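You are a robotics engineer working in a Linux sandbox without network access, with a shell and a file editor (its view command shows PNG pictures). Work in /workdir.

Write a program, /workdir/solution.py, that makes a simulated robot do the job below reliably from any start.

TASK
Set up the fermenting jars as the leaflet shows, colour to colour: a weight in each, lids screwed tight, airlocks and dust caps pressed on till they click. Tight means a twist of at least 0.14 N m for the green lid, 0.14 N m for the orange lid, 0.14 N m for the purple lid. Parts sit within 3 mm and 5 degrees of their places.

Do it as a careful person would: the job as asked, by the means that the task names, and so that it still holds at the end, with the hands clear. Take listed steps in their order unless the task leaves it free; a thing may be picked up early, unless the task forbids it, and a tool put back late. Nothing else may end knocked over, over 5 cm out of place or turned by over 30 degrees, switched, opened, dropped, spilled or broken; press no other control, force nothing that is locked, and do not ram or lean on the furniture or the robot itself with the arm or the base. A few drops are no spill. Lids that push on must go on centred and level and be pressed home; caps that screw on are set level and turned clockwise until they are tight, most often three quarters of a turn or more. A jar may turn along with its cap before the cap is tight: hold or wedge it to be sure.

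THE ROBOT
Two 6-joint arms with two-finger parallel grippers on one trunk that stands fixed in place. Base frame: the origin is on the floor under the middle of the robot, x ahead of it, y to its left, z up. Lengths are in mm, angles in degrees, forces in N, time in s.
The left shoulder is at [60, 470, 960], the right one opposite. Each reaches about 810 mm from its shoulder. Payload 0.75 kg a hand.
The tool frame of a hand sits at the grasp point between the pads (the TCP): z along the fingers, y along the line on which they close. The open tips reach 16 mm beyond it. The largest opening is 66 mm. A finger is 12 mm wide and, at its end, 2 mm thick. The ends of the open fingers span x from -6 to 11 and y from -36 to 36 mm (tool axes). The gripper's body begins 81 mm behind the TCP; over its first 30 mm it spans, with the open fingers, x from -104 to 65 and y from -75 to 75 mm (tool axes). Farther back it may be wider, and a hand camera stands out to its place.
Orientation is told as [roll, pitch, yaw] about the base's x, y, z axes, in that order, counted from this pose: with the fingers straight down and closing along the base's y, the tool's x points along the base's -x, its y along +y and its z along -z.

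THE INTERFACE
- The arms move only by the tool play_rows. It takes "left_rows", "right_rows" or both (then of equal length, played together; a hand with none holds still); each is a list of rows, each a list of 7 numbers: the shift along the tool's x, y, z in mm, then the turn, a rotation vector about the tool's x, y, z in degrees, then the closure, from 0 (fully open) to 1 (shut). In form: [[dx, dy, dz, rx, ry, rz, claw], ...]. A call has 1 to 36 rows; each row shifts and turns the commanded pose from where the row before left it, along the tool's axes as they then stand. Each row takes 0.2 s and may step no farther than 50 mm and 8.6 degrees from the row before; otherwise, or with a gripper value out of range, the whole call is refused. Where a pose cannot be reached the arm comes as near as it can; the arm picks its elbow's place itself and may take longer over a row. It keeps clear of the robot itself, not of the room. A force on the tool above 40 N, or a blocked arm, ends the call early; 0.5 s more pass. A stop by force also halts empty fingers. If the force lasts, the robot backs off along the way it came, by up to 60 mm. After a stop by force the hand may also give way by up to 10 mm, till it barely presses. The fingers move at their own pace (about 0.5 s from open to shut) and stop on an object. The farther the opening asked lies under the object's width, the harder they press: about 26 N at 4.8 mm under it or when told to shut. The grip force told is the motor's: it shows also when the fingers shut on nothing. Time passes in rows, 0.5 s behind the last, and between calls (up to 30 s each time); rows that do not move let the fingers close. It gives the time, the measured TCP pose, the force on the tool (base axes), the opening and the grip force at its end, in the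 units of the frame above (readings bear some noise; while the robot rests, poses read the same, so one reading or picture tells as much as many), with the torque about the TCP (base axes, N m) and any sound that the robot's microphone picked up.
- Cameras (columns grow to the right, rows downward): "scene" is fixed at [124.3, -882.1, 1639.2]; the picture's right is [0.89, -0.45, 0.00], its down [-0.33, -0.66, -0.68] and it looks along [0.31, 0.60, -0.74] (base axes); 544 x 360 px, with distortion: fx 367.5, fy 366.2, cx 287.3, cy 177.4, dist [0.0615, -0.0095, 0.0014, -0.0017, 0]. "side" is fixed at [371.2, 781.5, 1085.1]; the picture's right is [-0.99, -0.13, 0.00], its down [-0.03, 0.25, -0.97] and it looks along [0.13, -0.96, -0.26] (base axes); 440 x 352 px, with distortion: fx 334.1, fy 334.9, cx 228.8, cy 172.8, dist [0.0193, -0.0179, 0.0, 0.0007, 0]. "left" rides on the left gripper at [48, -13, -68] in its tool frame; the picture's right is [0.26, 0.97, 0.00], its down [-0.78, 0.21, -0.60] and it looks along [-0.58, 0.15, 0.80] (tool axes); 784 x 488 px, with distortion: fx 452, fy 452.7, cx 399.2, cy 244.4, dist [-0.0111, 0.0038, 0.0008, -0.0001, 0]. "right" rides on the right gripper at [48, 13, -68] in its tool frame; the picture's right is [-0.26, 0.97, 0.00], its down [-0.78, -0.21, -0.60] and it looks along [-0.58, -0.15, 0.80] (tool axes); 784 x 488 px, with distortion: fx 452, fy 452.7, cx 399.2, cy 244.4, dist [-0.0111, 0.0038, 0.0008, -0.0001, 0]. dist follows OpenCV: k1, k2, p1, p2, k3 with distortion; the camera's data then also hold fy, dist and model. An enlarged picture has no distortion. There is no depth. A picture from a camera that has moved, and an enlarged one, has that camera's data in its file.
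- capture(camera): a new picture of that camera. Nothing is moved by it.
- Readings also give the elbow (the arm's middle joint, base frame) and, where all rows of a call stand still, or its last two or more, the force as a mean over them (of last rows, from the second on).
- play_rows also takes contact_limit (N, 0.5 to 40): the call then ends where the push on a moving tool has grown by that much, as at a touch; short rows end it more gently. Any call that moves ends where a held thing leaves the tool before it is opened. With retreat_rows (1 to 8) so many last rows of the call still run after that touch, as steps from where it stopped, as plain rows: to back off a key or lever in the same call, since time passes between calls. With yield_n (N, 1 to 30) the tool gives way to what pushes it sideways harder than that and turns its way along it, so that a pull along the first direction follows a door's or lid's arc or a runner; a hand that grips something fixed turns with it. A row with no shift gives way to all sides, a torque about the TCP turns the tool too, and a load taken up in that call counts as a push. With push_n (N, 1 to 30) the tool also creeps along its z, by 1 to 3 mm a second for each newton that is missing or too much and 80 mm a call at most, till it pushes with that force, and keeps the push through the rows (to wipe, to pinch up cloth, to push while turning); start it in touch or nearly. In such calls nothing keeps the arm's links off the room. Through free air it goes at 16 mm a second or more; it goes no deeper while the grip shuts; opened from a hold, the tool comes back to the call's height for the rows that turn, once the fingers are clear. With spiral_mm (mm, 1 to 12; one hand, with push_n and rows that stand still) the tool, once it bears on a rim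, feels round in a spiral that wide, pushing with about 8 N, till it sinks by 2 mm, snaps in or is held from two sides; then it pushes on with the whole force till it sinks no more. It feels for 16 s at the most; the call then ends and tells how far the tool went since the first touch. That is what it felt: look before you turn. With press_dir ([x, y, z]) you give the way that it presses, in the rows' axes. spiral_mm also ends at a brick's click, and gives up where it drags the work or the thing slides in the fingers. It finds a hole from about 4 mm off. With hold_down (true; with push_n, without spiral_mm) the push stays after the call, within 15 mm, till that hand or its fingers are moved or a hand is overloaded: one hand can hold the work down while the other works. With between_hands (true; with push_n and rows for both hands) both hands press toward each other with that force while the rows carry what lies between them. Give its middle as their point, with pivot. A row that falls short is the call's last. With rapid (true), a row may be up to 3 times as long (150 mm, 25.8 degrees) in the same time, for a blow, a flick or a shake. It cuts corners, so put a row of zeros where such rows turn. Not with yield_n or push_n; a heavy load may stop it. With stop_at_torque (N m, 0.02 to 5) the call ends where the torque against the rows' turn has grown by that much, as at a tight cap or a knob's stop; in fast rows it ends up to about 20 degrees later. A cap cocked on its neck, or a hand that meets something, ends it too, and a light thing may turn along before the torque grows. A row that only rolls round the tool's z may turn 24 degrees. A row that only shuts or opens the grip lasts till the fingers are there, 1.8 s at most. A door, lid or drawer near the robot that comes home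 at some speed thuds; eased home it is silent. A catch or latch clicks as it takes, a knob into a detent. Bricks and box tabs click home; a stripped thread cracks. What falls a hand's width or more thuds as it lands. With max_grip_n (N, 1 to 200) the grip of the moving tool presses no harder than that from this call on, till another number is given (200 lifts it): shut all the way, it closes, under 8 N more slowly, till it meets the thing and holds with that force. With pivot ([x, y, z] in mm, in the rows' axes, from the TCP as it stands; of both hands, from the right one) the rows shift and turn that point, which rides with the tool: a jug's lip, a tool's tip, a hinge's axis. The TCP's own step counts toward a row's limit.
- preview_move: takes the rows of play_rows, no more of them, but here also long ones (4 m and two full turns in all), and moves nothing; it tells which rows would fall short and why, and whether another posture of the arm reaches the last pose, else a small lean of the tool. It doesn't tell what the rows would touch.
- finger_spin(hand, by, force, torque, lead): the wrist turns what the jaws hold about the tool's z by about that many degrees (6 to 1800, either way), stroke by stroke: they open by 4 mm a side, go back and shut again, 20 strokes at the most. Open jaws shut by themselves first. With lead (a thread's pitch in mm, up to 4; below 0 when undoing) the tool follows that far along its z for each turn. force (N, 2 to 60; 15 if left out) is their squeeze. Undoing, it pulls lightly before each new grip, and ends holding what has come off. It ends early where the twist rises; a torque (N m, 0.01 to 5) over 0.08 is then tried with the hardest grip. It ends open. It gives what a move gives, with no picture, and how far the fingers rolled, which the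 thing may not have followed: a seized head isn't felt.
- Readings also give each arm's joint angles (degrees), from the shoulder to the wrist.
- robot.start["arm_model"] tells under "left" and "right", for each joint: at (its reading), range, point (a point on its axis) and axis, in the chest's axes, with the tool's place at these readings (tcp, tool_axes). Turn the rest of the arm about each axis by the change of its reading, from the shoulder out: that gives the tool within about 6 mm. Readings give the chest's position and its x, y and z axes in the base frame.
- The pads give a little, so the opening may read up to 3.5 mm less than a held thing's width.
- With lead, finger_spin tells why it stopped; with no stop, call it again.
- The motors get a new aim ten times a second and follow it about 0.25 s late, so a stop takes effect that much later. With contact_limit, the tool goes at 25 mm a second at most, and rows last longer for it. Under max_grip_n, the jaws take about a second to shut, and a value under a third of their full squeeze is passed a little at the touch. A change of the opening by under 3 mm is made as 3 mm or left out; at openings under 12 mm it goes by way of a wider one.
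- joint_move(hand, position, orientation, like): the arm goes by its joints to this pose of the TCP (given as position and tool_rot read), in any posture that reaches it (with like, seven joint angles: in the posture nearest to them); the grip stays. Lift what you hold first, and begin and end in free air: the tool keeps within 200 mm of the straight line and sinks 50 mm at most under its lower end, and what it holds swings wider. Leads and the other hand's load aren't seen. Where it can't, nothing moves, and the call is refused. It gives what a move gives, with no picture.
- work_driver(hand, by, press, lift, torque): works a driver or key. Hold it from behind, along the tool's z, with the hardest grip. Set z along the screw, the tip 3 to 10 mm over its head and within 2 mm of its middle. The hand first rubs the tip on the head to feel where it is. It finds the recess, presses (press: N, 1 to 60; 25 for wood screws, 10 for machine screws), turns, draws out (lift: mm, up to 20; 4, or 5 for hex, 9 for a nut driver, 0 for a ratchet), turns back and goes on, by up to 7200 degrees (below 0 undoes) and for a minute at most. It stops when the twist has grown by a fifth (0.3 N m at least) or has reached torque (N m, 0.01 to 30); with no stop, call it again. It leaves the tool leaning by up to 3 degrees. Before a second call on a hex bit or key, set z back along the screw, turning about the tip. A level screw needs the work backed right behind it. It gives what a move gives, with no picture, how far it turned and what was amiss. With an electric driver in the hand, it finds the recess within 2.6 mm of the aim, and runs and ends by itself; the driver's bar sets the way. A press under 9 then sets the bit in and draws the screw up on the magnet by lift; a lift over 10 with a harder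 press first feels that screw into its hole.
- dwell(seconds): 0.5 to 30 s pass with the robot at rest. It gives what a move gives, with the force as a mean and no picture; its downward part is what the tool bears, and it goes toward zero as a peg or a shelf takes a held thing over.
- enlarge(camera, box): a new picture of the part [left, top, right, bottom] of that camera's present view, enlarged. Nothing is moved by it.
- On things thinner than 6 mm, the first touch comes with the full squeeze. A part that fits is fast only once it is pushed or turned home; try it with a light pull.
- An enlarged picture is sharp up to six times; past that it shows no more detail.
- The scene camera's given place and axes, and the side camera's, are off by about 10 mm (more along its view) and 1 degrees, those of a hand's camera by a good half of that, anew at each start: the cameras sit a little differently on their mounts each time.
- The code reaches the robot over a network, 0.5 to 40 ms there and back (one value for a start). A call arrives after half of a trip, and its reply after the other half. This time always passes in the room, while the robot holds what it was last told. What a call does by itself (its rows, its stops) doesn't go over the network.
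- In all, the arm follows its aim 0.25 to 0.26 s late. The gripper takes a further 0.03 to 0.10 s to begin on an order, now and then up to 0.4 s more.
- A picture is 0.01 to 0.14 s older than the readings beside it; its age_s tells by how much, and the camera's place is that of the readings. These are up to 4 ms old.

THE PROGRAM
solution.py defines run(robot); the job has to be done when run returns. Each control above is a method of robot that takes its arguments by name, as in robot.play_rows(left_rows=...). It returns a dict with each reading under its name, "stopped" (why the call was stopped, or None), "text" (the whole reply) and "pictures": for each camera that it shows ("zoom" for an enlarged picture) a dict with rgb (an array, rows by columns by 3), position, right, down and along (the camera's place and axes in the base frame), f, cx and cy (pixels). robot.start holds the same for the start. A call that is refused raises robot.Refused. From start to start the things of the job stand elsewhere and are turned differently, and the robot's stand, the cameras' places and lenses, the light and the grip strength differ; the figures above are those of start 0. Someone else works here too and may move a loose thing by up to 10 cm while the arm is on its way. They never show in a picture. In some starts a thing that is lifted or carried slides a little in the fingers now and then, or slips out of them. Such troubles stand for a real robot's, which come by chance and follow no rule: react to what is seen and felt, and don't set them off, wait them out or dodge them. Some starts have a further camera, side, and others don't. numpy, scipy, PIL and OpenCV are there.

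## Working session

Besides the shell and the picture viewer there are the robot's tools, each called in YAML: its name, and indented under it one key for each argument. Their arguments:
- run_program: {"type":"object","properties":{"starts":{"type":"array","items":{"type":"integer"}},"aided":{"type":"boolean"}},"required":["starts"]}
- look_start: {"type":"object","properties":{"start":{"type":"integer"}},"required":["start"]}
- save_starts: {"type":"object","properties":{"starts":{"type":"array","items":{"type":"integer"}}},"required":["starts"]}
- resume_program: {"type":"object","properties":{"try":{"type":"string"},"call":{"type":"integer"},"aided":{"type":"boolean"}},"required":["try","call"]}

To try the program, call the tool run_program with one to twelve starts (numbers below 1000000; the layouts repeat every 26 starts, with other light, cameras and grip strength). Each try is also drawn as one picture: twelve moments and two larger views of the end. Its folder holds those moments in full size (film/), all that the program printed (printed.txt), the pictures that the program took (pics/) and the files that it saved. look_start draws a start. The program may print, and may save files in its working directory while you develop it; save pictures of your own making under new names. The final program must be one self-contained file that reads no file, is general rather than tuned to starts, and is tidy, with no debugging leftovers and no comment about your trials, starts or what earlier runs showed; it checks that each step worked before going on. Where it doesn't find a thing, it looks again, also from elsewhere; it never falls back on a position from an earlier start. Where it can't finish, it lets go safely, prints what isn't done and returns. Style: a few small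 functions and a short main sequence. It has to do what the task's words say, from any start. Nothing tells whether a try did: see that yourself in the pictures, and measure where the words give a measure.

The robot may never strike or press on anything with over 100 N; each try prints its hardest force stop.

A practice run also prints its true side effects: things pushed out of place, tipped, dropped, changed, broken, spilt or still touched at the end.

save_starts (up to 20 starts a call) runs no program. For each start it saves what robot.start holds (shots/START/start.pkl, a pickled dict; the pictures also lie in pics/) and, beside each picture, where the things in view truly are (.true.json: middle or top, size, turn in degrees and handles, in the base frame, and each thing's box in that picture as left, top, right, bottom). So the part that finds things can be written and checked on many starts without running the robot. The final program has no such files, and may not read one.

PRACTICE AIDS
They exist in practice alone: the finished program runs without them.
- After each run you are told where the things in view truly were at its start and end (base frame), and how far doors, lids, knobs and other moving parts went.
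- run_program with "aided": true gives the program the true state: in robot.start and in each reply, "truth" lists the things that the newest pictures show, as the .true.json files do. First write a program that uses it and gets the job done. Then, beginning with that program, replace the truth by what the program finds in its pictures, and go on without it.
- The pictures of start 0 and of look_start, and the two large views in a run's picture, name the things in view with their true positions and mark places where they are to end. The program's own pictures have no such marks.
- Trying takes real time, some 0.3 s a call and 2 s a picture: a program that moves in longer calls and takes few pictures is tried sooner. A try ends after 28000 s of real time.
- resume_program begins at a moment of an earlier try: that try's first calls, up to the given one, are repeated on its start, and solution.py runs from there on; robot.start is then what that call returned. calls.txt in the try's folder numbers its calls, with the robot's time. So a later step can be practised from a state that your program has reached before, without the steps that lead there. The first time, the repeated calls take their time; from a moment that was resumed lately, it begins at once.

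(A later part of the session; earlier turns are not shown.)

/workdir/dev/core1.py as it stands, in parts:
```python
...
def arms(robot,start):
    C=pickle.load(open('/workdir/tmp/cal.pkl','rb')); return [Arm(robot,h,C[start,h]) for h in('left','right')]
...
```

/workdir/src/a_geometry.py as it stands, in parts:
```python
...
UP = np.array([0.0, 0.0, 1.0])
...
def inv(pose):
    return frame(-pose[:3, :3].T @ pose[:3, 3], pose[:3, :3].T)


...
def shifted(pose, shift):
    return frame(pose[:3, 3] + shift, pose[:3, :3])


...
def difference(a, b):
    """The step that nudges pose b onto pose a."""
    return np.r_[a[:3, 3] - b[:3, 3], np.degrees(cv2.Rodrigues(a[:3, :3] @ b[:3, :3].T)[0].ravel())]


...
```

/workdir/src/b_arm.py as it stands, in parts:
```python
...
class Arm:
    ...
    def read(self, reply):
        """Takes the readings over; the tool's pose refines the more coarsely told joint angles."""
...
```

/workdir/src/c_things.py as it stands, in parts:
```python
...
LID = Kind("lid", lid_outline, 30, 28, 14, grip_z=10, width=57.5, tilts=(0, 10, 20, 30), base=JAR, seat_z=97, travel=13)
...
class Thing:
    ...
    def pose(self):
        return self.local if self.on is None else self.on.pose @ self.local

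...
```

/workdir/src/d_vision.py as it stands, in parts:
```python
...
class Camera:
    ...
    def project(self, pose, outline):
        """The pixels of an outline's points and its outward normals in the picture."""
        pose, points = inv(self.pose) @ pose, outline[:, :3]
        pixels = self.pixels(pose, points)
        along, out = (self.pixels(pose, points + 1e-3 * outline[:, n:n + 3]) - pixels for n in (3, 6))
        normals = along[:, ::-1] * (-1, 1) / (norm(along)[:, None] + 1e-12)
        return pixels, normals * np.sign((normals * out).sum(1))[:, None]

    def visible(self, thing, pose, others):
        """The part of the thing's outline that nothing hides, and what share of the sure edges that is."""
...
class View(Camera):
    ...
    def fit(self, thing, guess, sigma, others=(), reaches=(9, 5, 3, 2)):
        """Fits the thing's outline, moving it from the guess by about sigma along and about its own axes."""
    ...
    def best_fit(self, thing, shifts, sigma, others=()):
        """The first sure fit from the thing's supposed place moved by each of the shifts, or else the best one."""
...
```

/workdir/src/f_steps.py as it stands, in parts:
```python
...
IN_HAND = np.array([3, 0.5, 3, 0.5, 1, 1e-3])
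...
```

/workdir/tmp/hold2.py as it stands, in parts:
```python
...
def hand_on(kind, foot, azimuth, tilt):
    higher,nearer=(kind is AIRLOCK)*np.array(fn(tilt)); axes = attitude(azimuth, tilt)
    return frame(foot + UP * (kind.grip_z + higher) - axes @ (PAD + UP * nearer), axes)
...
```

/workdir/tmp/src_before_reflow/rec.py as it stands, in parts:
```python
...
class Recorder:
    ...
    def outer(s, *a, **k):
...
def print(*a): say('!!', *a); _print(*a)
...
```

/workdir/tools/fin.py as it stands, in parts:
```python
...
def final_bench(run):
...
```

```bash
cd /workdir && cat src/e_bench.py; cat src/g_main.py
```

```text
# ---------------------------------------------------------------- getting about and looking

def box(*ranges):
    """Points on the faces of a box."""
    points = np.array(list(product(*(np.linspace(low, high, int((high - low) / 15) + 2) for low, high in ranges))))
    return points[((points == points.min(0)) | (points == points.max(0))).any(1)]


HAND = np.vstack([box((-27, 29), (-62, 62), (-80, -55)), box((-20, 20), (-75, 75), (-110, -80)),
                  box((-106, -50), (-30, 30), (-150, -102)), box((25, 68), (-30, 30), (-92, -60)),
                  box((-35, 35), (-35, 35), (-170, -110))])
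TABLE_TOP = Block(frame(), (2000, 2000), 0, TABLE)
SURROUNDINGS = [Block(frame(), (182, 700), 0, 834),   # the robot's trunk, and the cluttered parts of the table
                Block(frame([950, 350, 0]), (200, 500), 0, 950), Block(frame([625, 620, 0]), (225, 200), 0, 900)]
HOMES = {"left": frame([300, 330, 1020], attitude(-30, 0)), "right": frame([330, -450, 1000], attitude(5, 0))}
SURVEY = {"right": [(523, -376, 1000, -49, -20), (574, -416, 1000, 68, 0), (315, -447, 920, 66, -10),
                    (547, -325, 960, 12, -10), (513, -353, 1000, 68, -20), (355, -291, 960, 55, -20),
                    (417, -93, 960, 41, 10), (375, -62, 960, 16, 0)],
          "left": [(338, 124, 1000, -46, -20), (397, 89, 960, -101, -20), (488, 103, 960, -112, 20),
                   (473, 116, 960, -74, 20), (490, 210, 960, -57, -10), (431, 187, 960, -3, -10),
                   (445, 155, 1000, 20, -20), (424, 183, 960, 30, 0)]}   # TCP, azimuth and tilt
IN_VIEW = np.array([(0, 0, 80), (-25, 0, 130), (-55, 0, 190), (-90, 0, 260)])   # in the tool frame, near to far
FROM_AFAR = IN_VIEW[:1:-1]


def clearance(poses, opening, blocks, held=None):
    """How near a hand at these poses comes to the blocks, and its body to the table."""
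    finger = np.linspace(FINGER[:-1], FINGER[1:], 3).reshape(-1, 3) + (0, opening / 2, 0)
    parts = [HAND, finger, finger * (1, -1, 1)]
    if held:
        half = HOLDER_HALF if held.kind is HOLDER else [0.9 * held.kind.radius] * 2
        parts.append(apply(held.local, box((-half[0], half[0]), (-half[1], half[1]), (0, held.kind.height))))
    points = np.array([apply(pose, np.vstack(parts)) for pose in poses])
    lowest_body, points = points[:, :len(HAND), 2].min(), points.reshape(-1, 3)
    gaps = [block.distance(points[points[:, 2] < block.top + 25]).min(initial=25) for block in blocks]
    return min([lowest_body - TABLE, *gaps])


class Bench:
    """The two arms, and what is known of the things on the table."""

    def __init__(self, robot):
        self.arms = [Arm(robot, side) for side in ("left", "right")]
        self.busy, self.fixtures = None, list(SURROUNDINGS)
        self.holder, self.holder_place, self.parts = Thing(HOLDER, "orange"), None, []
        made = {(HOLDER, colour): self.holder for colour in COLOURS}
        for kind in (JAR, WEIGHT, LID, AIRLOCK, CAP):
            for colour in COLOURS[::-1] if kind.side == "left" else COLOURS:   # the arm's farthest well first
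                made[kind, colour] = Thing(kind, "white" if kind is WEIGHT else colour, target=made[kind.base, colour])
                self.parts.append(made[kind, colour])

    @property
    def known(self):
        return [thing for thing in [self.holder, *self.parts] if thing.local is not None]

    def arms_for(self, kind):
        return sorted(self.arms, key=lambda arm: arm.side != kind.side)

    def blocks(self, *but):
        return self.fixtures + [footprint(thing) for thing in self.known if thing not in but]

    def go(self, arm, goal):
        """Moves to the joint angles goal, rising as far as it takes to pass over everything."""
        if goal is None:
            raise Trouble(f"the {arm.side} arm doesn't reach")
        if self.busy is not arm:
            self.withdraw()
        self.busy, blocks = arm, self.blocks(arm.held) + [TABLE_TOP]
        room = lambda path: clearance(map(arm.tool, path), max(arm.gap, arm.opening), blocks, arm.held)
        for height in np.arange(min(arm.pose[2, 3], arm.tool(goal)[2, 3]), 1120, 25):
            up, down = arm.ascent(arm.q, height), arm.ascent(goal, height)
            if up and down:
                across = swing(up[-1], down[-1])
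                if room(across) > 20 and room(up + down) > min(2, room([arm.q, goal]) - 1):
                    arm.follow(up[1:] + across + down[-2::-1])
                    return arm.jump(arm.q)
        raise Trouble(f"the {arm.side} arm finds no free way")

    def withdraw(self):
        if self.busy:
            self.go(self.busy, self.busy.joints(HOMES[self.busy.side]))
        self.busy = None

    def look(self, arm, q):
        if np.abs(q - arm.q).max() > 1.5 or abs(arm.gap - arm.opening) > 3:
            self.go(arm, q)
        return View(arm)

    def survey(self):
        for arm in self.arms:
            arm.jump(arm.joints(HOMES[arm.side]))
        views = [self.look(arm, arm.joints(frame(row[:3], attitude(*row[3:]))))
                 for arm in self.arms[::-1] for row in SURVEY[arm.side]]
        things = sorted([self.holder, *self.parts], key=lambda thing: thing.kind is WEIGHT)
        calibrate(self.arms, things, views)
        for thing in things:
            if thing.local is None:
                alike = [other.at for other in self.known if other.kind is thing.kind]
                self.search(thing, np.mean(alike, 0) if alike else np.mean(WORK_AREA, 0))
        rack = [thing.at for thing in things if thing.kind is AIRLOCK]
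        self.fixtures.append(Block(upright(np.mean(rack, 0), azimuth_of(rack[2] - rack[1])), (98, 22), 0, TABLE + 21))

    def vantages(self, arm, point, hand=None, spots=IN_VIEW):
        """Rows of free joint angles, near to far, from which to look at the point; first from this pose of the hand."""
        facing = lambda axes: [frame(point - axes @ spot, axes) for spot in spots]
        rows = [] if hand is None else [[backed(hand, by) for by in (0, 15, 30, 50)] + facing(hand[:3, :3])]
        rows += [facing(attitude(arm.bearing(point) + turn, tilt))
                 for turn in (0, -40, 40, -80, 80) for tilt in (15, 0, 30)]
        for row in rows:
            places = (arm.joints(pose, reach=600) for pose in row)
            yield (q for q in places if q is not None and clearance([arm.tool(q)], arm.opening, self.blocks()) > 8)

    def measure(self, view, thing, sigma=STANDING):
        """Corrects the thing's place from a picture; tells whether it is there."""
        match = view.best_fit(thing, AROUND, sigma, self.known)
        if match.quality > GOOD:
            level = upright(match.pose[:3, 3], yaw_of(match.pose))
            thing.put(match.pose if thing.fallen or thing.perched else level, thing.on)
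        return match.quality > GOOD

    def in_view(self, camera, thing):
        return camera.visible(thing, thing.pose, self.known)[1] > enough(thing) + 0.1

    def looks(self, arm, thing, hand=None, spots=IN_VIEW):
        """Up to three pictures, taken one by one, that should show the thing."""
        rows = self.vantages(arm, apply(thing.pose, UP * thing.kind.paint_z), hand, spots)
        places = (next((q for q in row if self.in_view(Camera(arm, q, arm.opening), thing)), None) for row in rows)
        return (self.look(arm, q) for q in islice((q for q in places if q is not None), 3))

    def locate(self, arm, thing, hand=None, sigma=STANDING, spots=IN_VIEW):
        """Measures the thing's place, if it can be from this pose of the hand, and gives the picture."""
        for view in self.looks(arm, thing, hand, spots):
            if self.measure(view, thing, sigma) or (thing.on is None and find(thing, [view], self.known)):
                return view
        if thing.seated:   # it may have been moved along with the holder, or be hidden from this arm
            view = self.locate(arm, self.holder)
            misses = takewhile(lambda again: not self.measure(again, thing), self.looks(arm, thing))
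            if len(list(misses)) < 3:
                return view
        if thing.done:
            raise Trouble(f"the {thing} is no longer in its place")
        return self.search(thing, thing.at)

    def review(self, point):
        """Makes sure of the loose parts around a point, as someone may have moved them."""
        left = [part for part in self.parts
                if part in self.known and part.on is None and norm((part.at - point)[:2]) < 300]
        while left:
            part, *left = sorted(left, key=lambda part: part.at[1])
            arm = self.arms[int(part.at[1] < 0)]
            arm.opening = WIDEST
            with suppress(Trouble):   # it is looked for again in its turn
                view = self.locate(arm, part, spots=FROM_AFAR)
                left = [other for other in left if not (self.in_view(view, other) and self.measure(view, other))]

    def search(self, thing, start):
        """Looks over the table for a thing, from the point start outward."""
        grid = [np.array([x, y, TABLE]) for x, y in product((380, 540, 700), range(-500, 341, 140))]
        for point in [np.r_[start[:2], TABLE], *sorted(grid, key=lambda point: norm(point[:2] - start[:2]))]:
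            arm = self.arms[int(point[1] < 0)]
            arm.opening = WIDEST
            for q in islice((q for row in self.vantages(arm, point, spots=FROM_AFAR) for q in row), 1):
                view = self.look(arm, q)
                if find(thing, [view], self.known):
                    return view
        raise Trouble(f"the {thing} is nowhere to be seen")


def run(robot):
    bench = Bench(robot)
    try:
        attempt(bench, Bench.survey)
        attempt(bench, bring_holder)
        for part in bench.parts:
            attempt(bench, fit_one, part.kind)
        attempt(bench, slide_back)
    except Trouble:
        left = [str(part) for part in bench.parts if not part.done]
        print("Not done:", ", ".join(left + ["holder back in its place"]))
        with suppress(Trouble):
            free_hand(bench)
    with suppress(Trouble):
        attempt(bench, Bench.withdraw)
```

```bash
cd /workdir && sed -n 120,260p src/c_things.py; grep -n "def best_fit" -A45 src/d_vision.py; grep -n "def fit" -A40 src/d_vision.py | head -90
```

```text
    if not thing.seated:
        return np.vstack([*parts, arc(eye, 15.7, 15.6, "near", tint, PAINTED, 16), flanks(eye, 15.7, 15.6, 25.3, tint)])
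    lid = lid_outline(eye + UP * AIRLOCK.seat_z, thing)   # against which the collar doesn't show
    lid[:, 2] -= AIRLOCK.seat_z
    return np.vstack([*parts, lid[~hidden(lid[:, :3], eye, 0, 17, 15, 72)]])


def cap_outline(eye, thing):
    return np.vstack([drum(eye, thing, 19.5, 0, 18, TINT[thing.colour], PAINTED, chamfer=1.5),
                      arc(eye, 18, 18, "near", LIGHT, FAINT)])


def fingers_outline(gap):
    lines = [((7.7, 2.7, 14.4), (12.3, 12.4, -8), (1, 0, 0)), ((5.6, 0, 15.92), (-0.6, 0, 15.92), (0, -1, 0)),
             ((-3.1, 0.2, 13.9), (-15.9, 3.76, -22), (-1, -1, 0))]
    return np.vstack([straight(*(np.array(line) + [(0, gap / 2, 0), (0, gap / 2, 0), (0, 0, 0)]) * (1, side, 1), -LIGHT)
                      for line in lines for side in (-1, 1)])


@dataclass(eq=False)
class Kind:
    name: str
    outline: callable
    radius: float
    height: float
    paint_z: float            # height of the middle of its coloured surface
    grip_z: float             # height of the pads above its foot
    width: float = 0.0        # the opening that reads when it is held
    opening: float = WIDEST   # the opening to take it with
    weight: float = 0.0
    rest_z: float = TABLE     # where its foot is before it is taken
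    side: str = "right"       # the arm that usually fits it
    tilts: tuple = (0,)       # tilts of the hand that suit it, the best first
    base: object = None       # what it goes on
    seat_z: float = 0.0       # height of its foot above the foot of that, when home
    travel: float = 0.0       # how far it goes down from the first touch till it is home

    @property
    def home_z(self):
        return self.base.home_z + self.seat_z if self.base else TABLE


HOLDER = Kind("holder", holder_outline, 47.5, 30, 30, grip_z=23, weight=6.5, tilts=(35, 40, 45, 30, 50, 20, 60))
JAR = Kind("jar", jar_outline, 30, 110, 63, grip_z=78, width=59, weight=3.3, side="left",
           tilts=(35, 40, 30, 45, 50), base=HOLDER, seat_z=6, travel=24)
WEIGHT = Kind("weight", weight_outline, 21, 26, 7, grip_z=19, width=13, opening=23, weight=0.4,
              tilts=(0, 10), base=JAR, seat_z=82, travel=28)
LID = Kind("lid", lid_outline, 30, 28, 14, grip_z=10, width=57.5, tilts=(0, 10, 20, 30), base=JAR, seat_z=97, travel=13)
AIRLOCK = Kind("airlock", airlock_outline, 16, 72, 21, grip_z=42, width=29, opening=48, rest_z=TABLE + 6,
               tilts=(20, 25, 30, 35, 40, 45, 50, 54, 57, 60, 63, 65, 67, 70), base=LID, seat_z=14, travel=14)
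CAP = Kind("dust cap", cap_outline, 19.5, 18, 15, grip_z=12, width=37, opening=58, side="left",
           tilts=(20, 25, 30, 35, 40, 45, 50), base=AIRLOCK, seat_z=59, travel=13)


@dataclass(eq=False)
class Thing:
    kind: Kind
    colour: str
    on: object = None         # the thing or the arm that bears it, if not the table
    local: np.ndarray = None  # the pose of its foot on that, or in the base frame
    target: object = None     # what it belongs on
    origin: object = None     # itself as it stood when it was last taken
    bears: list = field(default_factory=list)
    done: bool = False

    def __str__(self):
        if self.kind is WEIGHT:
            return f"weight for the {self.target}"
        return self.kind.name if self.kind is HOLDER else f"{self.colour} {self.kind.name}"

    @property
    def pose(self):
        return self.local if self.on is None else self.on.pose @ self.local

    @property
    def at(self):
        return self.pose[:3, 3]

    @property
    def seated(self):
        return isinstance(self.on, Thing)

    @property
    def fallen(self):
        return self.local is not None and self.pose[2, 2] < 0.5

    @property
    def perched(self):
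        """Whether it is the holder, lying on something that it has dropped onto."""
        return self.kind is HOLDER and self.local is not None and self.at[2] > TABLE + 3.5

    @property
    def seat(self):
        """Where its foot belongs."""
        return self.seat_at(self.target.pose) if self.kind is JAR else self.target.at + UP * self.kind.seat_z

    def seat_at(self, place):
        """Where its foot would belong with the holder at this place."""
        if self.kind is JAR:
            return apply(place, np.array([WELL_PITCH * (COLOURS.index(self.colour) - 1), 0, JAR.seat_z]))
        return self.target.seat_at(place) + UP * self.kind.seat_z

    def put(self, pose, on):
        if self.seated:
            self.on.bears.remove(self)
        self.on, self.local = on, pose if on is None else inv(on.pose) @ pose
        if self.seated:
            on.bears.append(self)


@dataclass
class Block:
    """An obstacle: a rectangle with rounded sides that reaches from the table up to top."""
    pose: np.ndarray
    half: tuple
    radius: float
    top: float

    def distance(self, points):
        flat = np.abs((points[..., :2] - self.pose[:2, 3]) @ self.pose[:2, :2]) - self.half
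        side, above = norm(flat.clip(0)) + flat.max(-1).clip(max=0) - self.radius, points[..., 2] - self.top
        return np.where((side > 0) & (above > 0), np.hypot(side, above), np.maximum(side, above))


ON_ITS_SIDE = frame([-JAR.height / 2, 0, 0], rot([0, 90, 0]))


def lying(middle, heading):
    """The pose of a jar that lies on the table with its mouth toward the heading."""
    return upright([*middle[:2], TABLE + JAR.radius], heading) @ ON_ITS_SIDE


def perches(holder):
    """The poses, about its place, in which the holder may lie on small things."""
    leans = [(0, 0, 26), (0, 0, 18), (0, 4, 11), (0, -4, 11)] + [(roll, 0, 0.8 * abs(roll))
                                                                 for roll in (-27, -19, -11, 11, 19, 27)]
    return [upright([holder.at[0] + ahead, holder.at[1], TABLE + z], yaw_of(holder.pose) + turn)
            @ frame(turn=rot([roll, pitch, 0]))
            for (roll, pitch, z), ahead, turn in product(leans, (-30, 30), range(-15, 16, 3))]


137:    def best_fit(self, thing, shifts, sigma, others=()):
138-        """The first sure fit from the thing's supposed place moved by each of the shifts, or else the best one."""
139-        matches = []
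140-        for shift in shifts:
141-            matches.append(self.fit(thing, shifted(thing.pose, shift), sigma, others))
142-            if matches[-1].quality > 0.9:
143-                break
144-        return max(matches, key=lambda match: match.quality + 0.1 * (match is matches[0]))
145-
146-    def seeds(self, thing):
147-        """Places on the table from which the thing would show its colour somewhere in the picture."""
148-        rows, columns = np.nonzero(cv2.erode(np.uint8(self.paint[thing.colour]) * self.free, np.ones((3, 3))))
149-        rays = np.column_stack([(columns - self.lens["cx"]) / self.lens["f"],
150-                                (rows - self.lens["cy"]) / self.lens["fy"], np.ones(len(rows))]) @ self.pose[:3, :3].T
151-        ranges = (thing.kind.rest_z + thing.kind.paint_z - self.pose[2, 3]) / np.minimum(rays[:, 2], -1e-3)
152-        spots = self.pose[:2, 3] + ranges[:, None] * rays[:, :2]
153-        spots = spots[(ranges * norm(rays) < 480) & (spots > WORK_AREA[0]).all(1) & (spots < WORK_AREA[1]).all(1)]
154-        cells, counts = np.unique(spots // 40 @ (1, 1j), return_counts=True)
155-        return [(cell.real * 40 + 20, cell.imag * 40 + 20, thing.kind.rest_z) for cell in cells[counts > 30]]
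156-
157-    def best_near(self, thing, seed):
158-        """The score and pose at which the thing's outline best lies on the picture's edges, around a seed."""
159-        outline = thing.kind.outline(apply(inv(seed), self.pose[:3, 3]), thing)
160-        outline = outline[outline[:, 12] != FAINT][::2]
161-        shifts = np.mgrid[-32:33:4, -32:33:4, :1].reshape(3, -1).T
162-        pixels = self.pixels(inv(self.pose), apply(seed, outline[:, :3]) + shifts[:, None])
163-        mixes = outline[:, 9:12, None] * self.project(seed, outline)[1][:, None]
164-        drops = -np.einsum("spcd,pcd->sp", sample(self.slopes, pixels / 2), mixes)
165-        scores = np.clip(drops / 3, -0.5, 1) * self.shows(pixels)
166-        scores = scores.sum(1) / max(len(outline), 1) * (1.5 if thing.kind is HOLDER else 1)
167-        return scores.max(), shifted(seed, shifts[scores.argmax()])
168-
169-    def detect(self, thing, sigma, others=()):
170-        """The poses, apart from the other things, at which a thing like this is in the picture, the surest first."""
171-        blocks = [footprint(other) for other in others if other.on is None and not thing.perched]
172-        apart = lambda point, by: all(block.distance(np.array(point)) > by for block in blocks)
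173-        seeds = [seed for seed in self.seeds(thing) if apart(seed, -10)]
174-        guesses = [upright(seed) for seed in seeds]
175-        if thing.perched:
176-            guesses, sigma = perches(thing), ASKEW
177-        elif thing.kind is HOLDER:
178-            seeds = seeds[::3] + ([] if thing.local is None else [thing.at])
179-            guesses = [upright(seed, yaw) for seed, yaw in product(seeds, range(-135, -44, 3))]
180-        elif thing.fallen:
181-            guesses = [lying(seed, heading) for seed, heading in product(seeds, range(0, 360, 10))]
182-        tried, matches = [], []
117:    def fit(self, thing, guess, sigma, others=(), reaches=(9, 5, 3, 2)):
118-        """Fits the thing's outline, moving it from the guess by about sigma along and about its own axes."""
119-        pivot, to_camera, step = frame(UP * thing.kind.grip_z), inv(self.pose), np.zeros(6)
120-        moved = lambda step: guess @ nudged(pivot, step) @ inv(pivot)
121-        sigma = sigma[[2, 1, 0, 5, 4, 3]] if thing.fallen else sigma
122-        zoom = max(1.0, 200 / norm(apply(to_camera @ guess, UP * thing.kind.paint_z)))
123-        for reach in np.round(zoom * np.array(reaches)):
124-            outline, _ = self.visible(thing, moved(step), others)
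125-            if (outline[:, 12] != FAINT).sum() < 8:
126-                return Match(guess, 0.0)
127-            match = Match(None, 0.0, outline[:, :3], *self.find_edges(moved(step), outline, reach))
128-            step = solve(lambda x: self.misfit(to_camera @ moved(x), match), match.weights / 4 / zoom ** 2,
129-                         step, sigma, reach / 3)
130-        match.pose, role = moved(step), outline[:, 12]
131-        found = (np.abs(self.misfit(to_camera @ match.pose, match)) < 1.1 * zoom) & (match.weights > 0.1)
132-        if thing.colour in self.paint:
133-            found &= (role != PAINTED) | sample(self.paint[thing.colour], match.pixels - 3 * zoom * match.normals)
134-        match.quality = found[role != FAINT].mean()
135-        return match
136-
137-    def best_fit(self, thing, shifts, sigma, others=()):
138-        """The first sure fit from the thing's supposed place moved by each of the shifts, or else the best one."""
139-        matches = []
140-        for shift in shifts:
141-            matches.append(self.fit(thing, shifted(thing.pose, shift), sigma, others))
142-            if matches[-1].quality > 0.9:
143-                break
144-        return max(matches, key=lambda match: match.quality + 0.1 * (match is matches[0]))
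145-
146-    def seeds(self, thing):
147-        """Places on the table from which the thing would show its colour somewhere in the picture."""
148-        rows, columns = np.nonzero(cv2.erode(np.uint8(self.paint[thing.colour]) * self.free, np.ones((3, 3))))
149-        rays = np.column_stack([(columns - self.lens["cx"]) / self.lens["f"],
150-                                (rows - self.lens["cy"]) / self.lens["fy"], np.ones(len(rows))]) @ self.pose[:3, :3].T
151-        ranges = (thing.kind.rest_z + thing.kind.paint_z - self.pose[2, 3]) / np.minimum(rays[:, 2], -1e-3)
152-        spots = self.pose[:2, 3] + ranges[:, None] * rays[:, :2]
153-        spots = spots[(ranges * norm(rays) < 480) & (spots > WORK_AREA[0]).all(1) & (spots < WORK_AREA[1]).all(1)]
154-        cells, counts = np.unique(spots // 40 @ (1, 1j), return_counts=True)
155-        return [(cell.real * 40 + 20, cell.imag * 40 + 20, thing.kind.rest_z) for cell in cells[counts > 30]]
156-
157-    def best_near(self, thing, seed):
--
200:def fit_mount(arm, views):
201-    """Finds where the camera truly sits on the hand from the open fingers' outline in its pictures."""
202-    view, outline = View(arm, np.mean([view.rgb for view in views], axis=0)), fingers_outline(views[0].gap)
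203-    shifts = np.mgrid[-18:19:1.5, -13.5:14:1.5, -24:25:1.5].reshape(3, -1).T
204-    slopes = np.stack(np.gradient(cv2.GaussianBlur(view.rgb.mean(2), (0, 0), 5), axis=(1, 0)), -1)
205-    slopes = sample(slopes, view.pixels(inv(arm.mount), outline[:, :3] - shifts[:, None]))
206-    scores = np.tanh((slopes * view.project(arm.pose, outline)[1]).sum(2) / 3).sum(1)
207-    fits = []
208-    for shift in shifts[np.argsort(-scores)[:12]]:
209-        step = np.r_[shift, 0, 0, 0]
210-        for reach in (14, 7, 3, 2):
211-            match = Match(None, 0.0, outline[:, :3],
212-                          *view.find_edges(view.pose @ inv(nudged(arm.mount, step)), outline, reach))
213-            misfit = lambda x: view.misfit(inv(nudged(arm.mount, x)), match)
214-            step = solve(misfit, match.weights, step, [7, 7, 8, 0.6, 0.6, 0.6], reach / 3)
215-        fits.append((match.weights @ np.exp(-misfit(step) ** 2), step))
216-    arm.mount = nudged(arm.mount, max(fits, key=lambda fit: fit[0])[1])
217-    for view in views:
218-        Camera.__init__(view, arm, view.q, view.gap)
219-
220-
221-ARM_ERRORS = np.r_[1.5, 1, 1, 3, 3, 3, 5, 5, 5, 0.5, 0.5, 0.5, 0.4, 0.3, 0.3, 0.4, 0.4, 0.4]
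222-
223-
224-def adjust(arms, sightings, scales):
225-    """Fits the arms' errors and the things' places to all sightings (view, thing, match) at once."""
226-    things = list(dict.fromkeys(thing for _, thing, _ in sightings))
227-    views = list(dict.fromkeys(view for view, _, _ in sightings))
228-    weights = np.concatenate([match.weights / 3 for _, _, match in sightings])
229-    sigma = np.r_[ARM_ERRORS, ARM_ERRORS, np.ravel([(50, 50, 5 if thing.kind is HOLDER else 1e-3) for thing in things])]
230-
231-    def unpack(x):
232-        steps = x[36:].reshape(-1, 3)
233-        return (dict(zip(arms, x[:36].reshape(2, 18))),
234-                {thing: nudged(thing.pose, np.r_[step[:2], 0, 0, 0, step[2]]) for thing, step in zip(things, steps)})
235-
236-    def misfit(x):
237-        errors, poses = unpack(x)
238-        to_camera = {view: inv(view.arm.tool(view.q, errors[view.arm]) @ view.arm.lens(errors[view.arm]))
239-                     for view in views}
240-        return np.concatenate([view.misfit(to_camera[view] @ poses[thing], match) for view, thing, match in sightings])
```

```bash
cd /workdir && cat > tmp/l219.py <<'EOF'
exec(open('/workdir/tools/fin.py').read())
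np.set_printoptions(precision=1,suppress=True,linewidth=160)
b,pic,calls=final_bench('043_start219')
lid=[p for p in b.parts if p.kind is LID and p.colour=='orange'][0]
arm=b.arms[1]
nom=inv(hand_on(LID,np.zeros(3),0,0))
for c in (365,385,403,427):
    v=pic(c,57.5)
    print(c,'tool',arm.pose[:3,3],'tilt',np.degrees(np.arccos(-arm.pose[2,2])))
    for t in (0,10,20,30):
        nom=inv(hand_on(LID,np.zeros(3),0,t))
        lid.on,lid.local=arm,nom
        for name,s in (('IN_HAND',IN_HAND),('wide',np.array([3,.5,3,.5,8,1e-3]))):
            m=v.best_fit(lid,np.outer(np.arange(0,26,4),-UP),s)
            print('  start tilt',t,name,round(m.quality,2),'rel nominal0',difference(inv(arm.pose)@m.pose,inv(hand_on(LID,np.zeros(3),0,0))),'lean',np.degrees(np.arccos(m.pose[2,2])).round(1),'foot',m.pose[:3,3])
EOF
timeout 500 python3 tmp/l219.py
```

```text
365 tool [366.  -77.  895.8] tilt 0.595237370640717
  start tilt 0 IN_HAND 0.45 rel nominal0 [-2.6  0.2 -2.  -0.1  0.3  0. ] lean 1.0 foot [367.3 -74.9 877.8]
  start tilt 0 wide 0.53 rel nominal0 [-3.2  0.1 -1.3 -0.1  1.5  0. ] lean 2.1 foot [367.7 -74.5 877. ]
  start tilt 10 IN_HAND 0.4 rel nominal0 [-1.3 -0.1 -0.9 -0.1  9.9  0. ] lean 10.4 foot [366.7 -76.2 876.7]
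  start tilt 10 wide 0.62 rel nominal0 [-4.1 -0.1  0.3 -0.2  3.7  0. ] lean 4.3 foot [368.5 -74.  875.5]
  start tilt 20 IN_HAND 0.42 rel nominal0 [ 3.5 -0.  -3.1 -0.  19.8  0. ] lean 20.4 foot [363.8 -79.9 878.9]
  start tilt 20 wide 0.42 rel nominal0 [-0.9 -0.1 -1.1 -0.  10.5  0. ] lean 11.1 foot [366.5 -76.5 876.9]
  start tilt 30 IN_HAND 0.43 rel nominal0 [ 3.3 -0.   4.7 -0.  29.9  0. ] lean 30.5 foot [363.8 -79.8 871.1]
  start tilt 30 wide 0.66 rel nominal0 [-0.2 -0.1 -1.2 -0.  12.6  0. ] lean 13.2 foot [366.  -77.  876.9]
385 tool [364.9 -77.2 882.5] tilt 0.3302448285010001
  start tilt 0 IN_HAND 0.15 rel nominal0 [-1.6  0.1 -0.1 -0.   0.5  0. ] lean 0.8 foot [365.8 -76.  862.6]
  start tilt 0 wide 0.23 rel nominal0 [-0.   0.1 -1.5 -0.   5.   0. ] lean 5.2 foot [364.9 -77.2 864. ]
  start tilt 10 IN_HAND 0.38 rel nominal0 [ 0.3  0.2 -3.1 -0.  10.1  0. ] lean 10.4 foot [364.6 -77.4 865.6]
  start tilt 10 wide 0.27 rel nominal0 [ 0.9  0.2 -2.7 -0.1  7.1  0. ] lean 7.4 foot [364.3 -77.9 865.2]
  start tilt 20 IN_HAND 0.61 rel nominal0 [-0.8  0.1 -1.7  0.1 19.  -0. ] lean 19.3 foot [365.3 -76.6 864.2]
  start tilt 20 wide 0.96 rel nominal0 [-3.5  0.  -0.1  0.1 13.9 -0. ] lean 14.1 foot [367.  -74.5 862.6]
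  start tilt 30 IN_HAND 0.45 rel nominal0 [ 3.7  0.1 -2.3  0.  29.8 -0. ] lean 30.1 foot [362.6 -80.1 864.8]
  start tilt 30 wide 1.0 rel nominal0 [-3.3  0.  -0.1  0.1 14.1 -0. ] lean 14.4 foot [367.  -74.6 862.6]
403 tool [365.7 -78.  883.2] tilt 0.4890680423350653
  start tilt 0 IN_HAND 0.17 rel nominal0 [-1.7  0.   0.  -0.   0.4  0. ] lean 0.9 foot [366.7 -76.8 863.2]
  start tilt 0 wide 0.27 rel nominal0 [ 0.   0.1 -1.8 -0.   5.3  0. ] lean 5.7 foot [365.6 -78.1 865. ]
  start tilt 10 IN_HAND 0.35 rel nominal0 [-1.2  0.2 -2.3 -0.  10.4  0. ] lean 10.9 foot [366.2 -77.1 865.6]
  start tilt 10 wide 0.39 rel nominal0 [ 0.3  0.2 -2.7 -0.1  7.8  0. ] lean 8.2 foot [365.3 -78.3 865.9]
  start tilt 20 IN_HAND 0.61 rel nominal0 [-0.2  0.2 -2.4  0.1 19.2 -0. ] lean 19.7 foot [365.6 -77.9 865.6]
  start tilt 20 wide 1.0 rel nominal0 [-3.6  0.  -0.2  0.1 13.2 -0. ] lean 13.7 foot [367.8 -75.3 863.4]
  start tilt 30 IN_HAND 0.55 rel nominal0 [ 3.9  0.1 -2.3  0.  29.9 -0. ] lean 30.4 foot [363.2 -81.1 865.5]
  start tilt 30 wide 0.96 rel nominal0 [-3.3  0.1 -0.3  0.  13.9 -0. ] lean 14.4 foot [367.6 -75.5 863.5]
427 tool [ 580.4 -399.1  793.2] tilt 0.24916541274381784
  start tilt 0 IN_HAND 0.33 rel nominal0 [-5.4  0.1  1.8  0.1  0.4 -0. ] lean 0.6 foot [ 585.7 -398.3  771.4]
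  start tilt 0 wide 1.0 rel nominal0 [-4.2 -0.  -0.4  0.1 10.1 -0. ] lean 10.2 foot [ 584.5 -398.6  773.6]
  start tilt 10 IN_HAND 1.0 rel nominal0 [-4.2 -0.  -0.4  0.1 10.2 -0. ] lean 10.3 foot [ 584.5 -398.6  773.6]
  start tilt 10 wide 1.0 rel nominal0 [-4.1 -0.  -0.4  0.1 10.2 -0. ] lean 10.3 foot [ 584.5 -398.6  773.7]
  start tilt 20 IN_HAND 0.46 rel nominal0 [ 0.9  0.2 -3.6  0.1 19.4 -0. ] lean 19.5 foot [ 579.5 -399.1  776.9]
  start tilt 20 wide 1.0 rel nominal0 [-4.1 -0.  -0.4  0.1 10.3 -0. ] lean 10.4 foot [ 584.5 -398.6  773.7]
  start tilt 30 IN_HAND 0.48 rel nominal0 [ 3.   0.1 -0.3  0.  29.9 -0. ] lean 30.0 foot [ 577.4 -399.6  773.5]
  start tilt 30 wide 1.0 rel nominal0 [-4.   0.  -0.4  0.1 10.8 -0. ] lean 10.8 foot [ 584.4 -398.6  773.6]
```

```bash
cd /workdir && sed -i 's/for c in (365,385,403,427)/for c in (365,385)/; s/for t in (0,10,20,30)/for t in (-24,-18,-12,-6,6,12,18)/' tmp/l219.py && timeout 500 python3 tmp/l219.py; grep -n "GOOD" src/d_vision.py | head -3; cat tmp/hold2.py
```

```text
365 tool [366.  -77.  895.8] tilt 0.595237370640717
  start tilt -24 IN_HAND 0.16 rel nominal0 [ -6.    0.3   1.7  -0.  -23.9  -0. ] lean 23.3 foot [369.4 -72.2 874. ]
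  start tilt -24 wide 0.24 rel nominal0 [ -4.3   0.1   1.6  -0.  -15.2  -0. ] lean 14.6 foot [368.5 -73.7 874.1]
  start tilt -18 IN_HAND 0.19 rel nominal0 [ -3.3   0.2   1.   -0.  -18.   -0. ] lean 17.4 foot [367.8 -74.4 874.8]
  start tilt -18 wide 0.22 rel nominal0 [ -3.3   0.2   0.7  -0.  -11.5  -0. ] lean 10.9 foot [367.7 -74.4 875.1]
  start tilt -12 IN_HAND 0.22 rel nominal0 [ -3.4   0.2   0.8  -0.  -11.9  -0. ] lean 11.3 foot [367.8 -74.3 874.9]
  start tilt -12 wide 0.29 rel nominal0 [-2.8  0.3 -0.2 -0.1 -8.  -0. ] lean 7.4 foot [367.3 -74.7 875.9]
  start tilt -6 IN_HAND 0.28 rel nominal0 [-3.   0.3 -0.5 -0.1 -5.6 -0. ] lean 5.1 foot [367.5 -74.6 876.3]
  start tilt -6 wide 0.45 rel nominal0 [-2.3  0.2 -2.2 -0.1  0.6 -0. ] lean 1.2 foot [367.1 -75.2 878. ]
  start tilt 6 IN_HAND 0.53 rel nominal0 [-2.2  0.  -1.1 -0.1  6.   0. ] lean 6.6 foot [367.2 -75.4 876.9]
  start tilt 6 wide 0.54 rel nominal0 [-3.6  0.1 -0.9 -0.1  1.6  0. ] lean 2.2 foot [368.  -74.3 876.7]
  start tilt 12 IN_HAND 0.4 rel nominal0 [-0.4 -0.1 -1.3 -0.  11.6  0. ] lean 12.2 foot [366.2 -76.8 877.1]
  start tilt 12 wide 0.43 rel nominal0 [-2.5 -0.1 -0.3 -0.1  7.4  0. ] lean 8.0 foot [367.5 -75.2 876.1]
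  start tilt 18 IN_HAND 0.46 rel nominal0 [ 2.7 -0.1 -2.9 -0.1 17.7  0. ] lean 18.3 foot [364.3 -79.2 878.7]
  start tilt 18 wide 0.42 rel nominal0 [-1.2 -0.1 -0.9 -0.1  9.9  0. ] lean 10.5 foot [366.7 -76.2 876.7]
385 tool [364.9 -77.2 882.5] tilt 0.3302448285010001
  start tilt -24 IN_HAND 0.11 rel nominal0 [ -5.    0.1   1.   -0.  -24.   -0. ] lean 23.7 foot [368.  -73.3 861.5]
  start tilt -24 wide 0.12 rel nominal0 [ -3.4   0.1   0.1  -0.  -24.3  -0. ] lean 24.0 foot [366.9 -74.5 862.4]
  start tilt -18 IN_HAND 0.09 rel nominal0 [ -2.2   0.    0.4  -0.  -18.   -0. ] lean 17.8 foot [366.3 -75.5 862.1]
  start tilt -18 wide 0.11 rel nominal0 [ -3.    0.    0.7  -0.  -16.5  -0. ] lean 16.3 foot [366.7 -74.9 861.8]
  start tilt -12 IN_HAND 0.12 rel nominal0 [ -2.1   0.2   0.9   0.  -12.    0. ] lean 11.7 foot [366.1 -75.5 861.6]
  start tilt -12 wide 0.12 rel nominal0 [ 1.1  0.1 -1.1 -0.  -4.  -0. ] lean 3.7 foot [364.2 -78.1 863.6]
  start tilt -6 IN_HAND 0.11 rel nominal0 [-0.3  0.1  0.1 -0.  -5.8 -0. ] lean 5.5 foot [365.  -77.  862.4]
  start tilt -6 wide 0.19 rel nominal0 [-0.6  0.  -0.8 -0.   3.7 -0. ] lean 4.0 foot [365.3 -76.8 863.3]
  start tilt 6 IN_HAND 0.25 rel nominal0 [ 0.9  0.2 -2.5 -0.1  6.   0. ] lean 6.3 foot [364.2 -77.9 865. ]
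  start tilt 6 wide 0.25 rel nominal0 [ 0.7  0.1 -2.2 -0.   5.6  0. ] lean 5.9 foot [364.4 -77.7 864.7]
  start tilt 12 IN_HAND 0.11 rel nominal0 [-0.8  0.2 -2.6  0.  12.2 -0. ] lean 12.5 foot [365.3 -76.5 865. ]
  start tilt 12 wide 0.32 rel nominal0 [-0.3  0.2 -3.   0.  12.8 -0. ] lean 13.1 foot [364.9 -76.9 865.5]
  start tilt 18 IN_HAND 0.54 rel nominal0 [-1.8  0.1 -1.1  0.1 16.9 -0. ] lean 17.2 foot [366.  -75.8 863.5]
  start tilt 18 wide 0.96 rel nominal0 [-3.5  0.  -0.1  0.1 13.8 -0. ] lean 14.1 foot [367.  -74.5 862.6]
5:GOOD = 0.7   # share of an outline that has to be found
189:                sure = match.quality > (0.88 if thing.kind is HOLDER else GOOD)
260:    return [fit for fit in fits if fit[2].quality > GOOD], len(fits)
import sys; ARG=sys.argv[1:]; sys.argv=['x']; __name__='x'
exec(open('/workdir/tools/sim.py').read())
CAL=[]
for run in sorted(glob.glob('/workdir/runs/02[5-8]_*')):
    S=sorted(glob.glob(run+'/rec/state*.pkl'))
    if len(S)>3 and S[0].endswith('0000.pkl'):
        d=pickle.load(open(S[2],'rb')); CAL.append((d['arms'][1]['errors'],d['arms'][1]['mount'],d['G']))
FN={'old':lambda t:np.clip([t-40,(t-61)/3],0,[22,3]),
    'a':lambda t:(np.interp(t,(47,60,65,70),(0,10,10,22)),np.interp(t,(61,70),(0,3))),
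    'b':lambda t:(np.interp(t,(47,60),(0,10)),np.interp(t,(61,70),(0,3))),
    'c':lambda t:(np.interp(t,(45,60),(0,12)),np.interp(t,(61,70),(0,3)))}
def hand_on(kind, foot, azimuth, tilt):
    higher,nearer=(kind is AIRLOCK)*np.array(fn(tilt)); axes = attitude(azimuth, tilt)
    return frame(foot + UP * (kind.grip_z + higher) - axes @ (PAD + UP * nearer), axes)
from collections import Counter
for name in ARG:
  fn=FN[name]
  for i,c in ((10,'purple'),(19,'purple'),(15,'purple'),(8,'purple'),(15,'green'),(10,'green'),(22,'green'),(9,'green')):
    T=Counter(); SH=[]
    for e,mount,Gm in CAL[::2]:
        b=setup(i); arm=b.arms[1]; arm.errors,arm.mount=e,mount; arm.q=arm.joints(HOMES['right'])
        for t in b.known: t.local=inv(Gm)@t.local
        b.fixtures[-1].pose=inv(Gm)@b.fixtures[-1].pose; b.holder.put(WORK_PLACE,None)
        for p in b.parts:
            if p.kind is AIRLOCK and p.colour==c: break
            p.put(upright(p.seat),p.target)
        way=plan_fitting(b,p)
        if way is None: T['none']+=1; continue
        T[int(round(np.degrees(np.arccos(-way.take[2,2]))))]+=1
        p.put(arm.pose@inv(way.take)@p.pose,arm); SH.append(Camera(arm,arm.q,29).visible(p,p.pose,())[1])
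    print(name,i,c,dict(sorted(T.items(),key=str)),'share',np.round(np.percentile(SH,[0,10,50]),2),flush=True)
```

```bash
cd /workdir && cat > tmp/l219b.py <<'EOF'
exec(open('/workdir/tools/fin.py').read())
np.set_printoptions(precision=1,suppress=True,linewidth=160)
b,pic,calls=final_bench('043_start219')
lid=[p for p in b.parts if p.kind is LID and p.colour=='orange'][0]
arm=b.arms[1]
v=pic(365,57.5); R=[]
N=inv(hand_on(LID,np.zeros(3),0,0))
for t,dx,dz in product((-12,-6,0,6),(-6,-3,0,3),(-6,-3,0,3)):
    lid.on,lid.local=arm,shifted(inv(hand_on(LID,np.zeros(3),0,t)),[dx,0,dz])
    m=v.fit(lid,lid.pose,np.array([3,.5,3,2,8,1e-3])); R.append((m.quality,(t,dx,dz),difference(inv(arm.pose)@m.pose,N),m))
R.sort(key=lambda r:-r[0])
for r in R[:8]: print(round(r[0],2),r[1],r[2])
m=R[0][3]; im=v.raw[...,::-1].copy()
o,_=v.visible(lid,m.pose,())
px=v.project(m.pose,o)[0]
for p in px: cv2.circle(im,tuple(int(round(a)) for a in p),2,(255,255,0),-1)
cv2.imwrite('tmp/s.png',im)
EOF
timeout 500 python3 tmp/l219b.py
```

```text
0.95 (6, -6, -6) [-5.6  0.3  0.7 -1.6  0.3  0.1]
0.95 (6, -6, -3) [-5.6  0.3  0.8 -1.6  0.3  0.1]
0.95 (6, -6, 0) [-5.7  0.4  0.8 -1.7  0.3  0.1]
0.95 (6, -6, 3) [-5.7  0.4  0.9 -1.7  0.2  0.1]
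0.95 (6, -3, -6) [-5.6  0.3  0.7 -1.6  0.3  0.1]
0.95 (6, -3, -3) [-5.6  0.3  0.8 -1.6  0.3  0.1]
0.95 (6, -3, 0) [-5.6  0.3  0.8 -1.6  0.3  0.1]
0.95 (6, -3, 3) [-5.7  0.4  0.9 -1.7  0.3  0.1]
```

View /workdir/tmp/s.png

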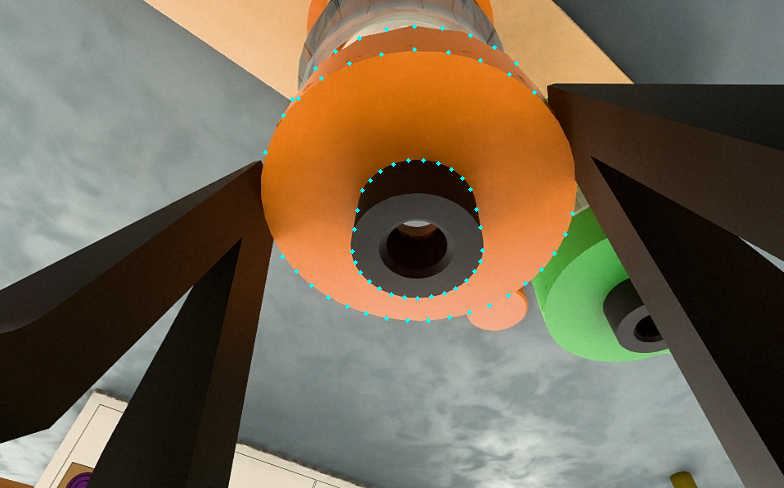

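```bash
cd /workdir && grep -l "didn't click" runs/*/printed.txt runs/*/log.txt 2>/dev/null; cat tools/offl.py | head -60; cat src/hooks.py | head -80; ls runs | awk -F_ '{print $1}' | uniq -c | tail -22 | tr '\n' ' '
```

```text
runs/034_start195/printed.txt
runs/043_start218/printed.txt
import sys,types,time; sys.path.insert(0,'/workdir/tools')
from rec import *
import os
SRC=os.environ.get('SRC','a_geometry b_arm c_things d_vision e_bench f_steps').split()
exec(compile(''.join(open(f'/workdir/src/{n}.py').read() for n in SRC),'solution','exec'))
np.set_printoptions(precision=2,suppress=True,linewidth=220)
KINDS={'holder':HOLDER,'jar':JAR,'weight':WEIGHT,'lid':LID,'airlock':AIRLOCK,'cap':CAP}
def true_thing(t):
    n=t['name'].split(); col={'cabbage':'green','carrot':'orange','beetroot':'purple','pickle':'white','jar':'wood'}.get(n[0],n[0])
    return Thing(KINDS[n[-1]],col,None,upright([*t['centre'][:2],t['foot_top_z'][0]],t['yaw']))
def replay(run,upto=None):
    n=len(glob.glob(run+'/rec/0*.pkl')); rb=types.SimpleNamespace(start=load(run,0)['reply']); arms=[Arm(rb,'left'),Arm(rb,'right')]; views=[]
    for i in range(1,min(n,upto or n)):
        c=load(run,i); r=c['reply']
        if c['name']=='capture':
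            rb.capture=lambda camera:r; v=View(arms[c['args']['camera']=='right']); v.truth=[true_thing(t) for t in r.get('truth',[])]; v.n=i; views.append(v)
        elif 'left_position' in r:
            for a in arms: a.read(r)
    return arms,views
def draw(im,view,thing,pose,others=(),col=(255,0,0)):
    E,_=view.visible(thing,pose,others)
    if len(E):
        for p in view.project(pose,E)[0]: cv2.circle(im,tuple(np.int32(p*16)),18,col,-1,cv2.LINE_AA,4)
def scene(run,n):
    """view, things and arms as they were at capture n (needs SRC with e_bench)"""
    rb=types.SimpleNamespace(start=load(run,0)['reply']); b=Bench(rb); c=load(run,n); d=c['state']
    al=[b.holder]+b.parts+b.arms; ob=lambda i:None if i is None else al[i]
    for t,(l,on,done) in zip(al,d['things']): t.local,t.on,t.done=l,ob(on),done
    for t in al[:16]:
        if t.seated: t.on.bears.append(t)
    for a,v in zip(b.arms,d['arms']): vars(a).update(v); a.held=ob(v['held'])
    b.fixtures=[Block(*f) for f in d['fix']]; b.holder_place=d['place']
    arm=b.arms[c['args']['camera']=='right']; v=View(arm,c['reply']['pictures'][arm.side]['rgb']); v.raw=c['reply']['pictures'][arm.side]['rgb']; v.truth=c['reply'].get('truth'); v.G=d['G']
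    return b,arm,v
def show_fit(v,thing,m,zoom=2,size=(392,244)):
    im=cv2.resize(v.raw,None,fx=zoom,fy=zoom,interpolation=cv2.INTER_CUBIC)
    if m.points is None: return cv2.resize(v.raw,size)
    P=v.pixels(inv(v.pose)@m.pose,m.points); bad=np.abs(v.misfit(inv(v.pose)@m.pose,m))>1.3
    for p,e,w,b in zip(P,m.pixels,m.weights,bad):
        cv2.circle(im,tuple(np.int32((p+.5)*zoom*16-8)),22,(255,0,0) if b else (0,0,255) if w<=.1 else (0,200,0),-1,cv2.LINE_AA,4)
    lo,hi=P.min(0),P.max(0); c=(lo+hi)/2*zoom; r=max((hi-lo)[0]/size[0],(hi-lo)[1]/size[1])*zoom*1.3
    im=cv2.warpAffine(im,np.array([[1/r,0,size[0]/2-c[0]/r],[0,1/r,size[1]/2-c[1]/r]]),size,flags=cv2.INTER_AREA)
    cv2.putText(im,f'{thing.colour} {thing.kind.name} q{m.quality:.2f}',(5,14),0,0.45,(255,255,0),1); return im
def bench_at(run,n):
    """the bench as it was at the start of the step at call n"""
    run=run if run.startswith('/') else '/workdir/runs/'+run
    rb=types.SimpleNamespace(start=load(run,0)['reply']); b=Bench(rb); d=pickle.load(open(f'{run}/rec/state{n:04d}.pkl','rb'))
    al=[b.holder]+b.parts+b.arms; ob=lambda i:None if i is None else al[i]
    for t,(l,on,done) in zip(al,d['things']): t.local,t.on,t.done=l,ob(on),done
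    for t in al[:16]:
        if t.seated: t.on.bears.append(t)
    for a,v in zip(b.arms,d['arms']): vars(a).update(v); a.held=ob(v['held'])
    b.fixtures=[Block(*f) for f in d['fix']]; b.holder_place=d['place']; b.busy=ob(d['busy']); return b

# ---- development only: drops things on purpose, to practise the recovery
PLACES = {(630,-124):0,(600,-42):1,(592,-162):2,(613,-135):3,(626,-133):4,(574,-119):5,(631,-133):6,(570,-121):7,(566,-145):8,(601,-60):9,(627,-67):10,(634,-170):11,(587,-74):12,(625,-124):13,(608,-51):14,(601,-128):15,(626,-140):16,(633,-148):17,(622,-60):18,(575,-134):19,(583,-46):20,(600,-125):21,(632,-162):22,(626,-128):23,(561,-150):24,(599,-166):25}
TESTS = eval(open('/workdir/tmp/tests.txt').read()) if 0 else __TESTS__
TODO = []; _follow2 = Arm.follow; BUSY = [False]; COUNT = {}
def _drop(arm, why):
    say('** DROP', arm.held, why, arm.pose[:3, 3]); BUSY[0] = True
    arm.grip(min(66, arm.held.kind.width + 14)); arm.grip(0); BUSY[0] = False
    raise Trouble('dropped on purpose')
def follow(arm, path, force=(0, 0, 0), rest=2):
    t = arm.held
    if t and TODO and not BUSY[0] and len(path) > 1:
        kind, colour, when, arg = TODO[0]
        if t.kind.name == kind and colour in (None, t.colour) and not t.origin.fallen and (t.kind is HOLDER or B[0].holder_place is not None):
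            end = arm.tool(path[-1]); far = norm((end - arm.pose)[:2, 3]) > 40; lift = not far and end[2, 3] > arm.pose[2, 3] + 20
            if when == 'x' and far:
                xs = [(arm.tool(q) @ t.local)[0, 3] for q in path]
                if xs[-1] < arg:
                    TODO.pop(0); _follow2(arm, path[:int(np.argmax(np.array(xs) < arg)) + 1]); _drop(arm, when)
            elif when == 'lift' and lift:
                TODO.pop(0); _follow2(arm, path)
                if arg is not None:
                    BUSY[0] = True; axis = arm.pose[:3, :3] @ np.array(arg, float); arm.move(nudged(arm.pose, np.r_[0, 0, 10, axis]))
                _drop(arm, when)
            elif when == 'way' and far:
                TODO.pop(0); _follow2(arm, path[:max(1, int(len(path) * arg))]); _drop(arm, when)
    return _follow2(arm, path, force, rest)
Arm.follow = follow
_fit_one2 = fit_one
def fit_one(bench, kind):
    if TODO and TODO[0][0] == 'shift' and sum(p.done for p in bench.parts) == TODO[0][1]:
        _, _, dx, dy = TODO.pop(0); say('** SHIFT', dx, dy)
        (drag_holder if bench.holder.bears else carry_holder)(bench, shifted(WORK_PLACE, np.array([dx, dy, 0.])))
        bench.withdraw()
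        if abs(dx) > 20: bench.holder.put(WORK_PLACE, None)
    return _fit_one2(bench, kind)
_run2 = run
def run(robot):
    c = [t['centre'] for t in robot.start['truth'] if 'holder' in t['name']][0]
    TODO[:] = TESTS.get(PLACES[min(PLACES, key=lambda p: abs(p[0] - c[0]) + abs(p[1] - c[1]))], []); say('tests', TODO)
    return _run2(robot)
      1 022       8 023      12 024      12 025      12 026      12 027      12 028       1 029       1 030      12 031      12 032       1 033      12 034       1 035       1 036       1 037       1 038       1 039       1 040       1 041      12 042      12 043 
```

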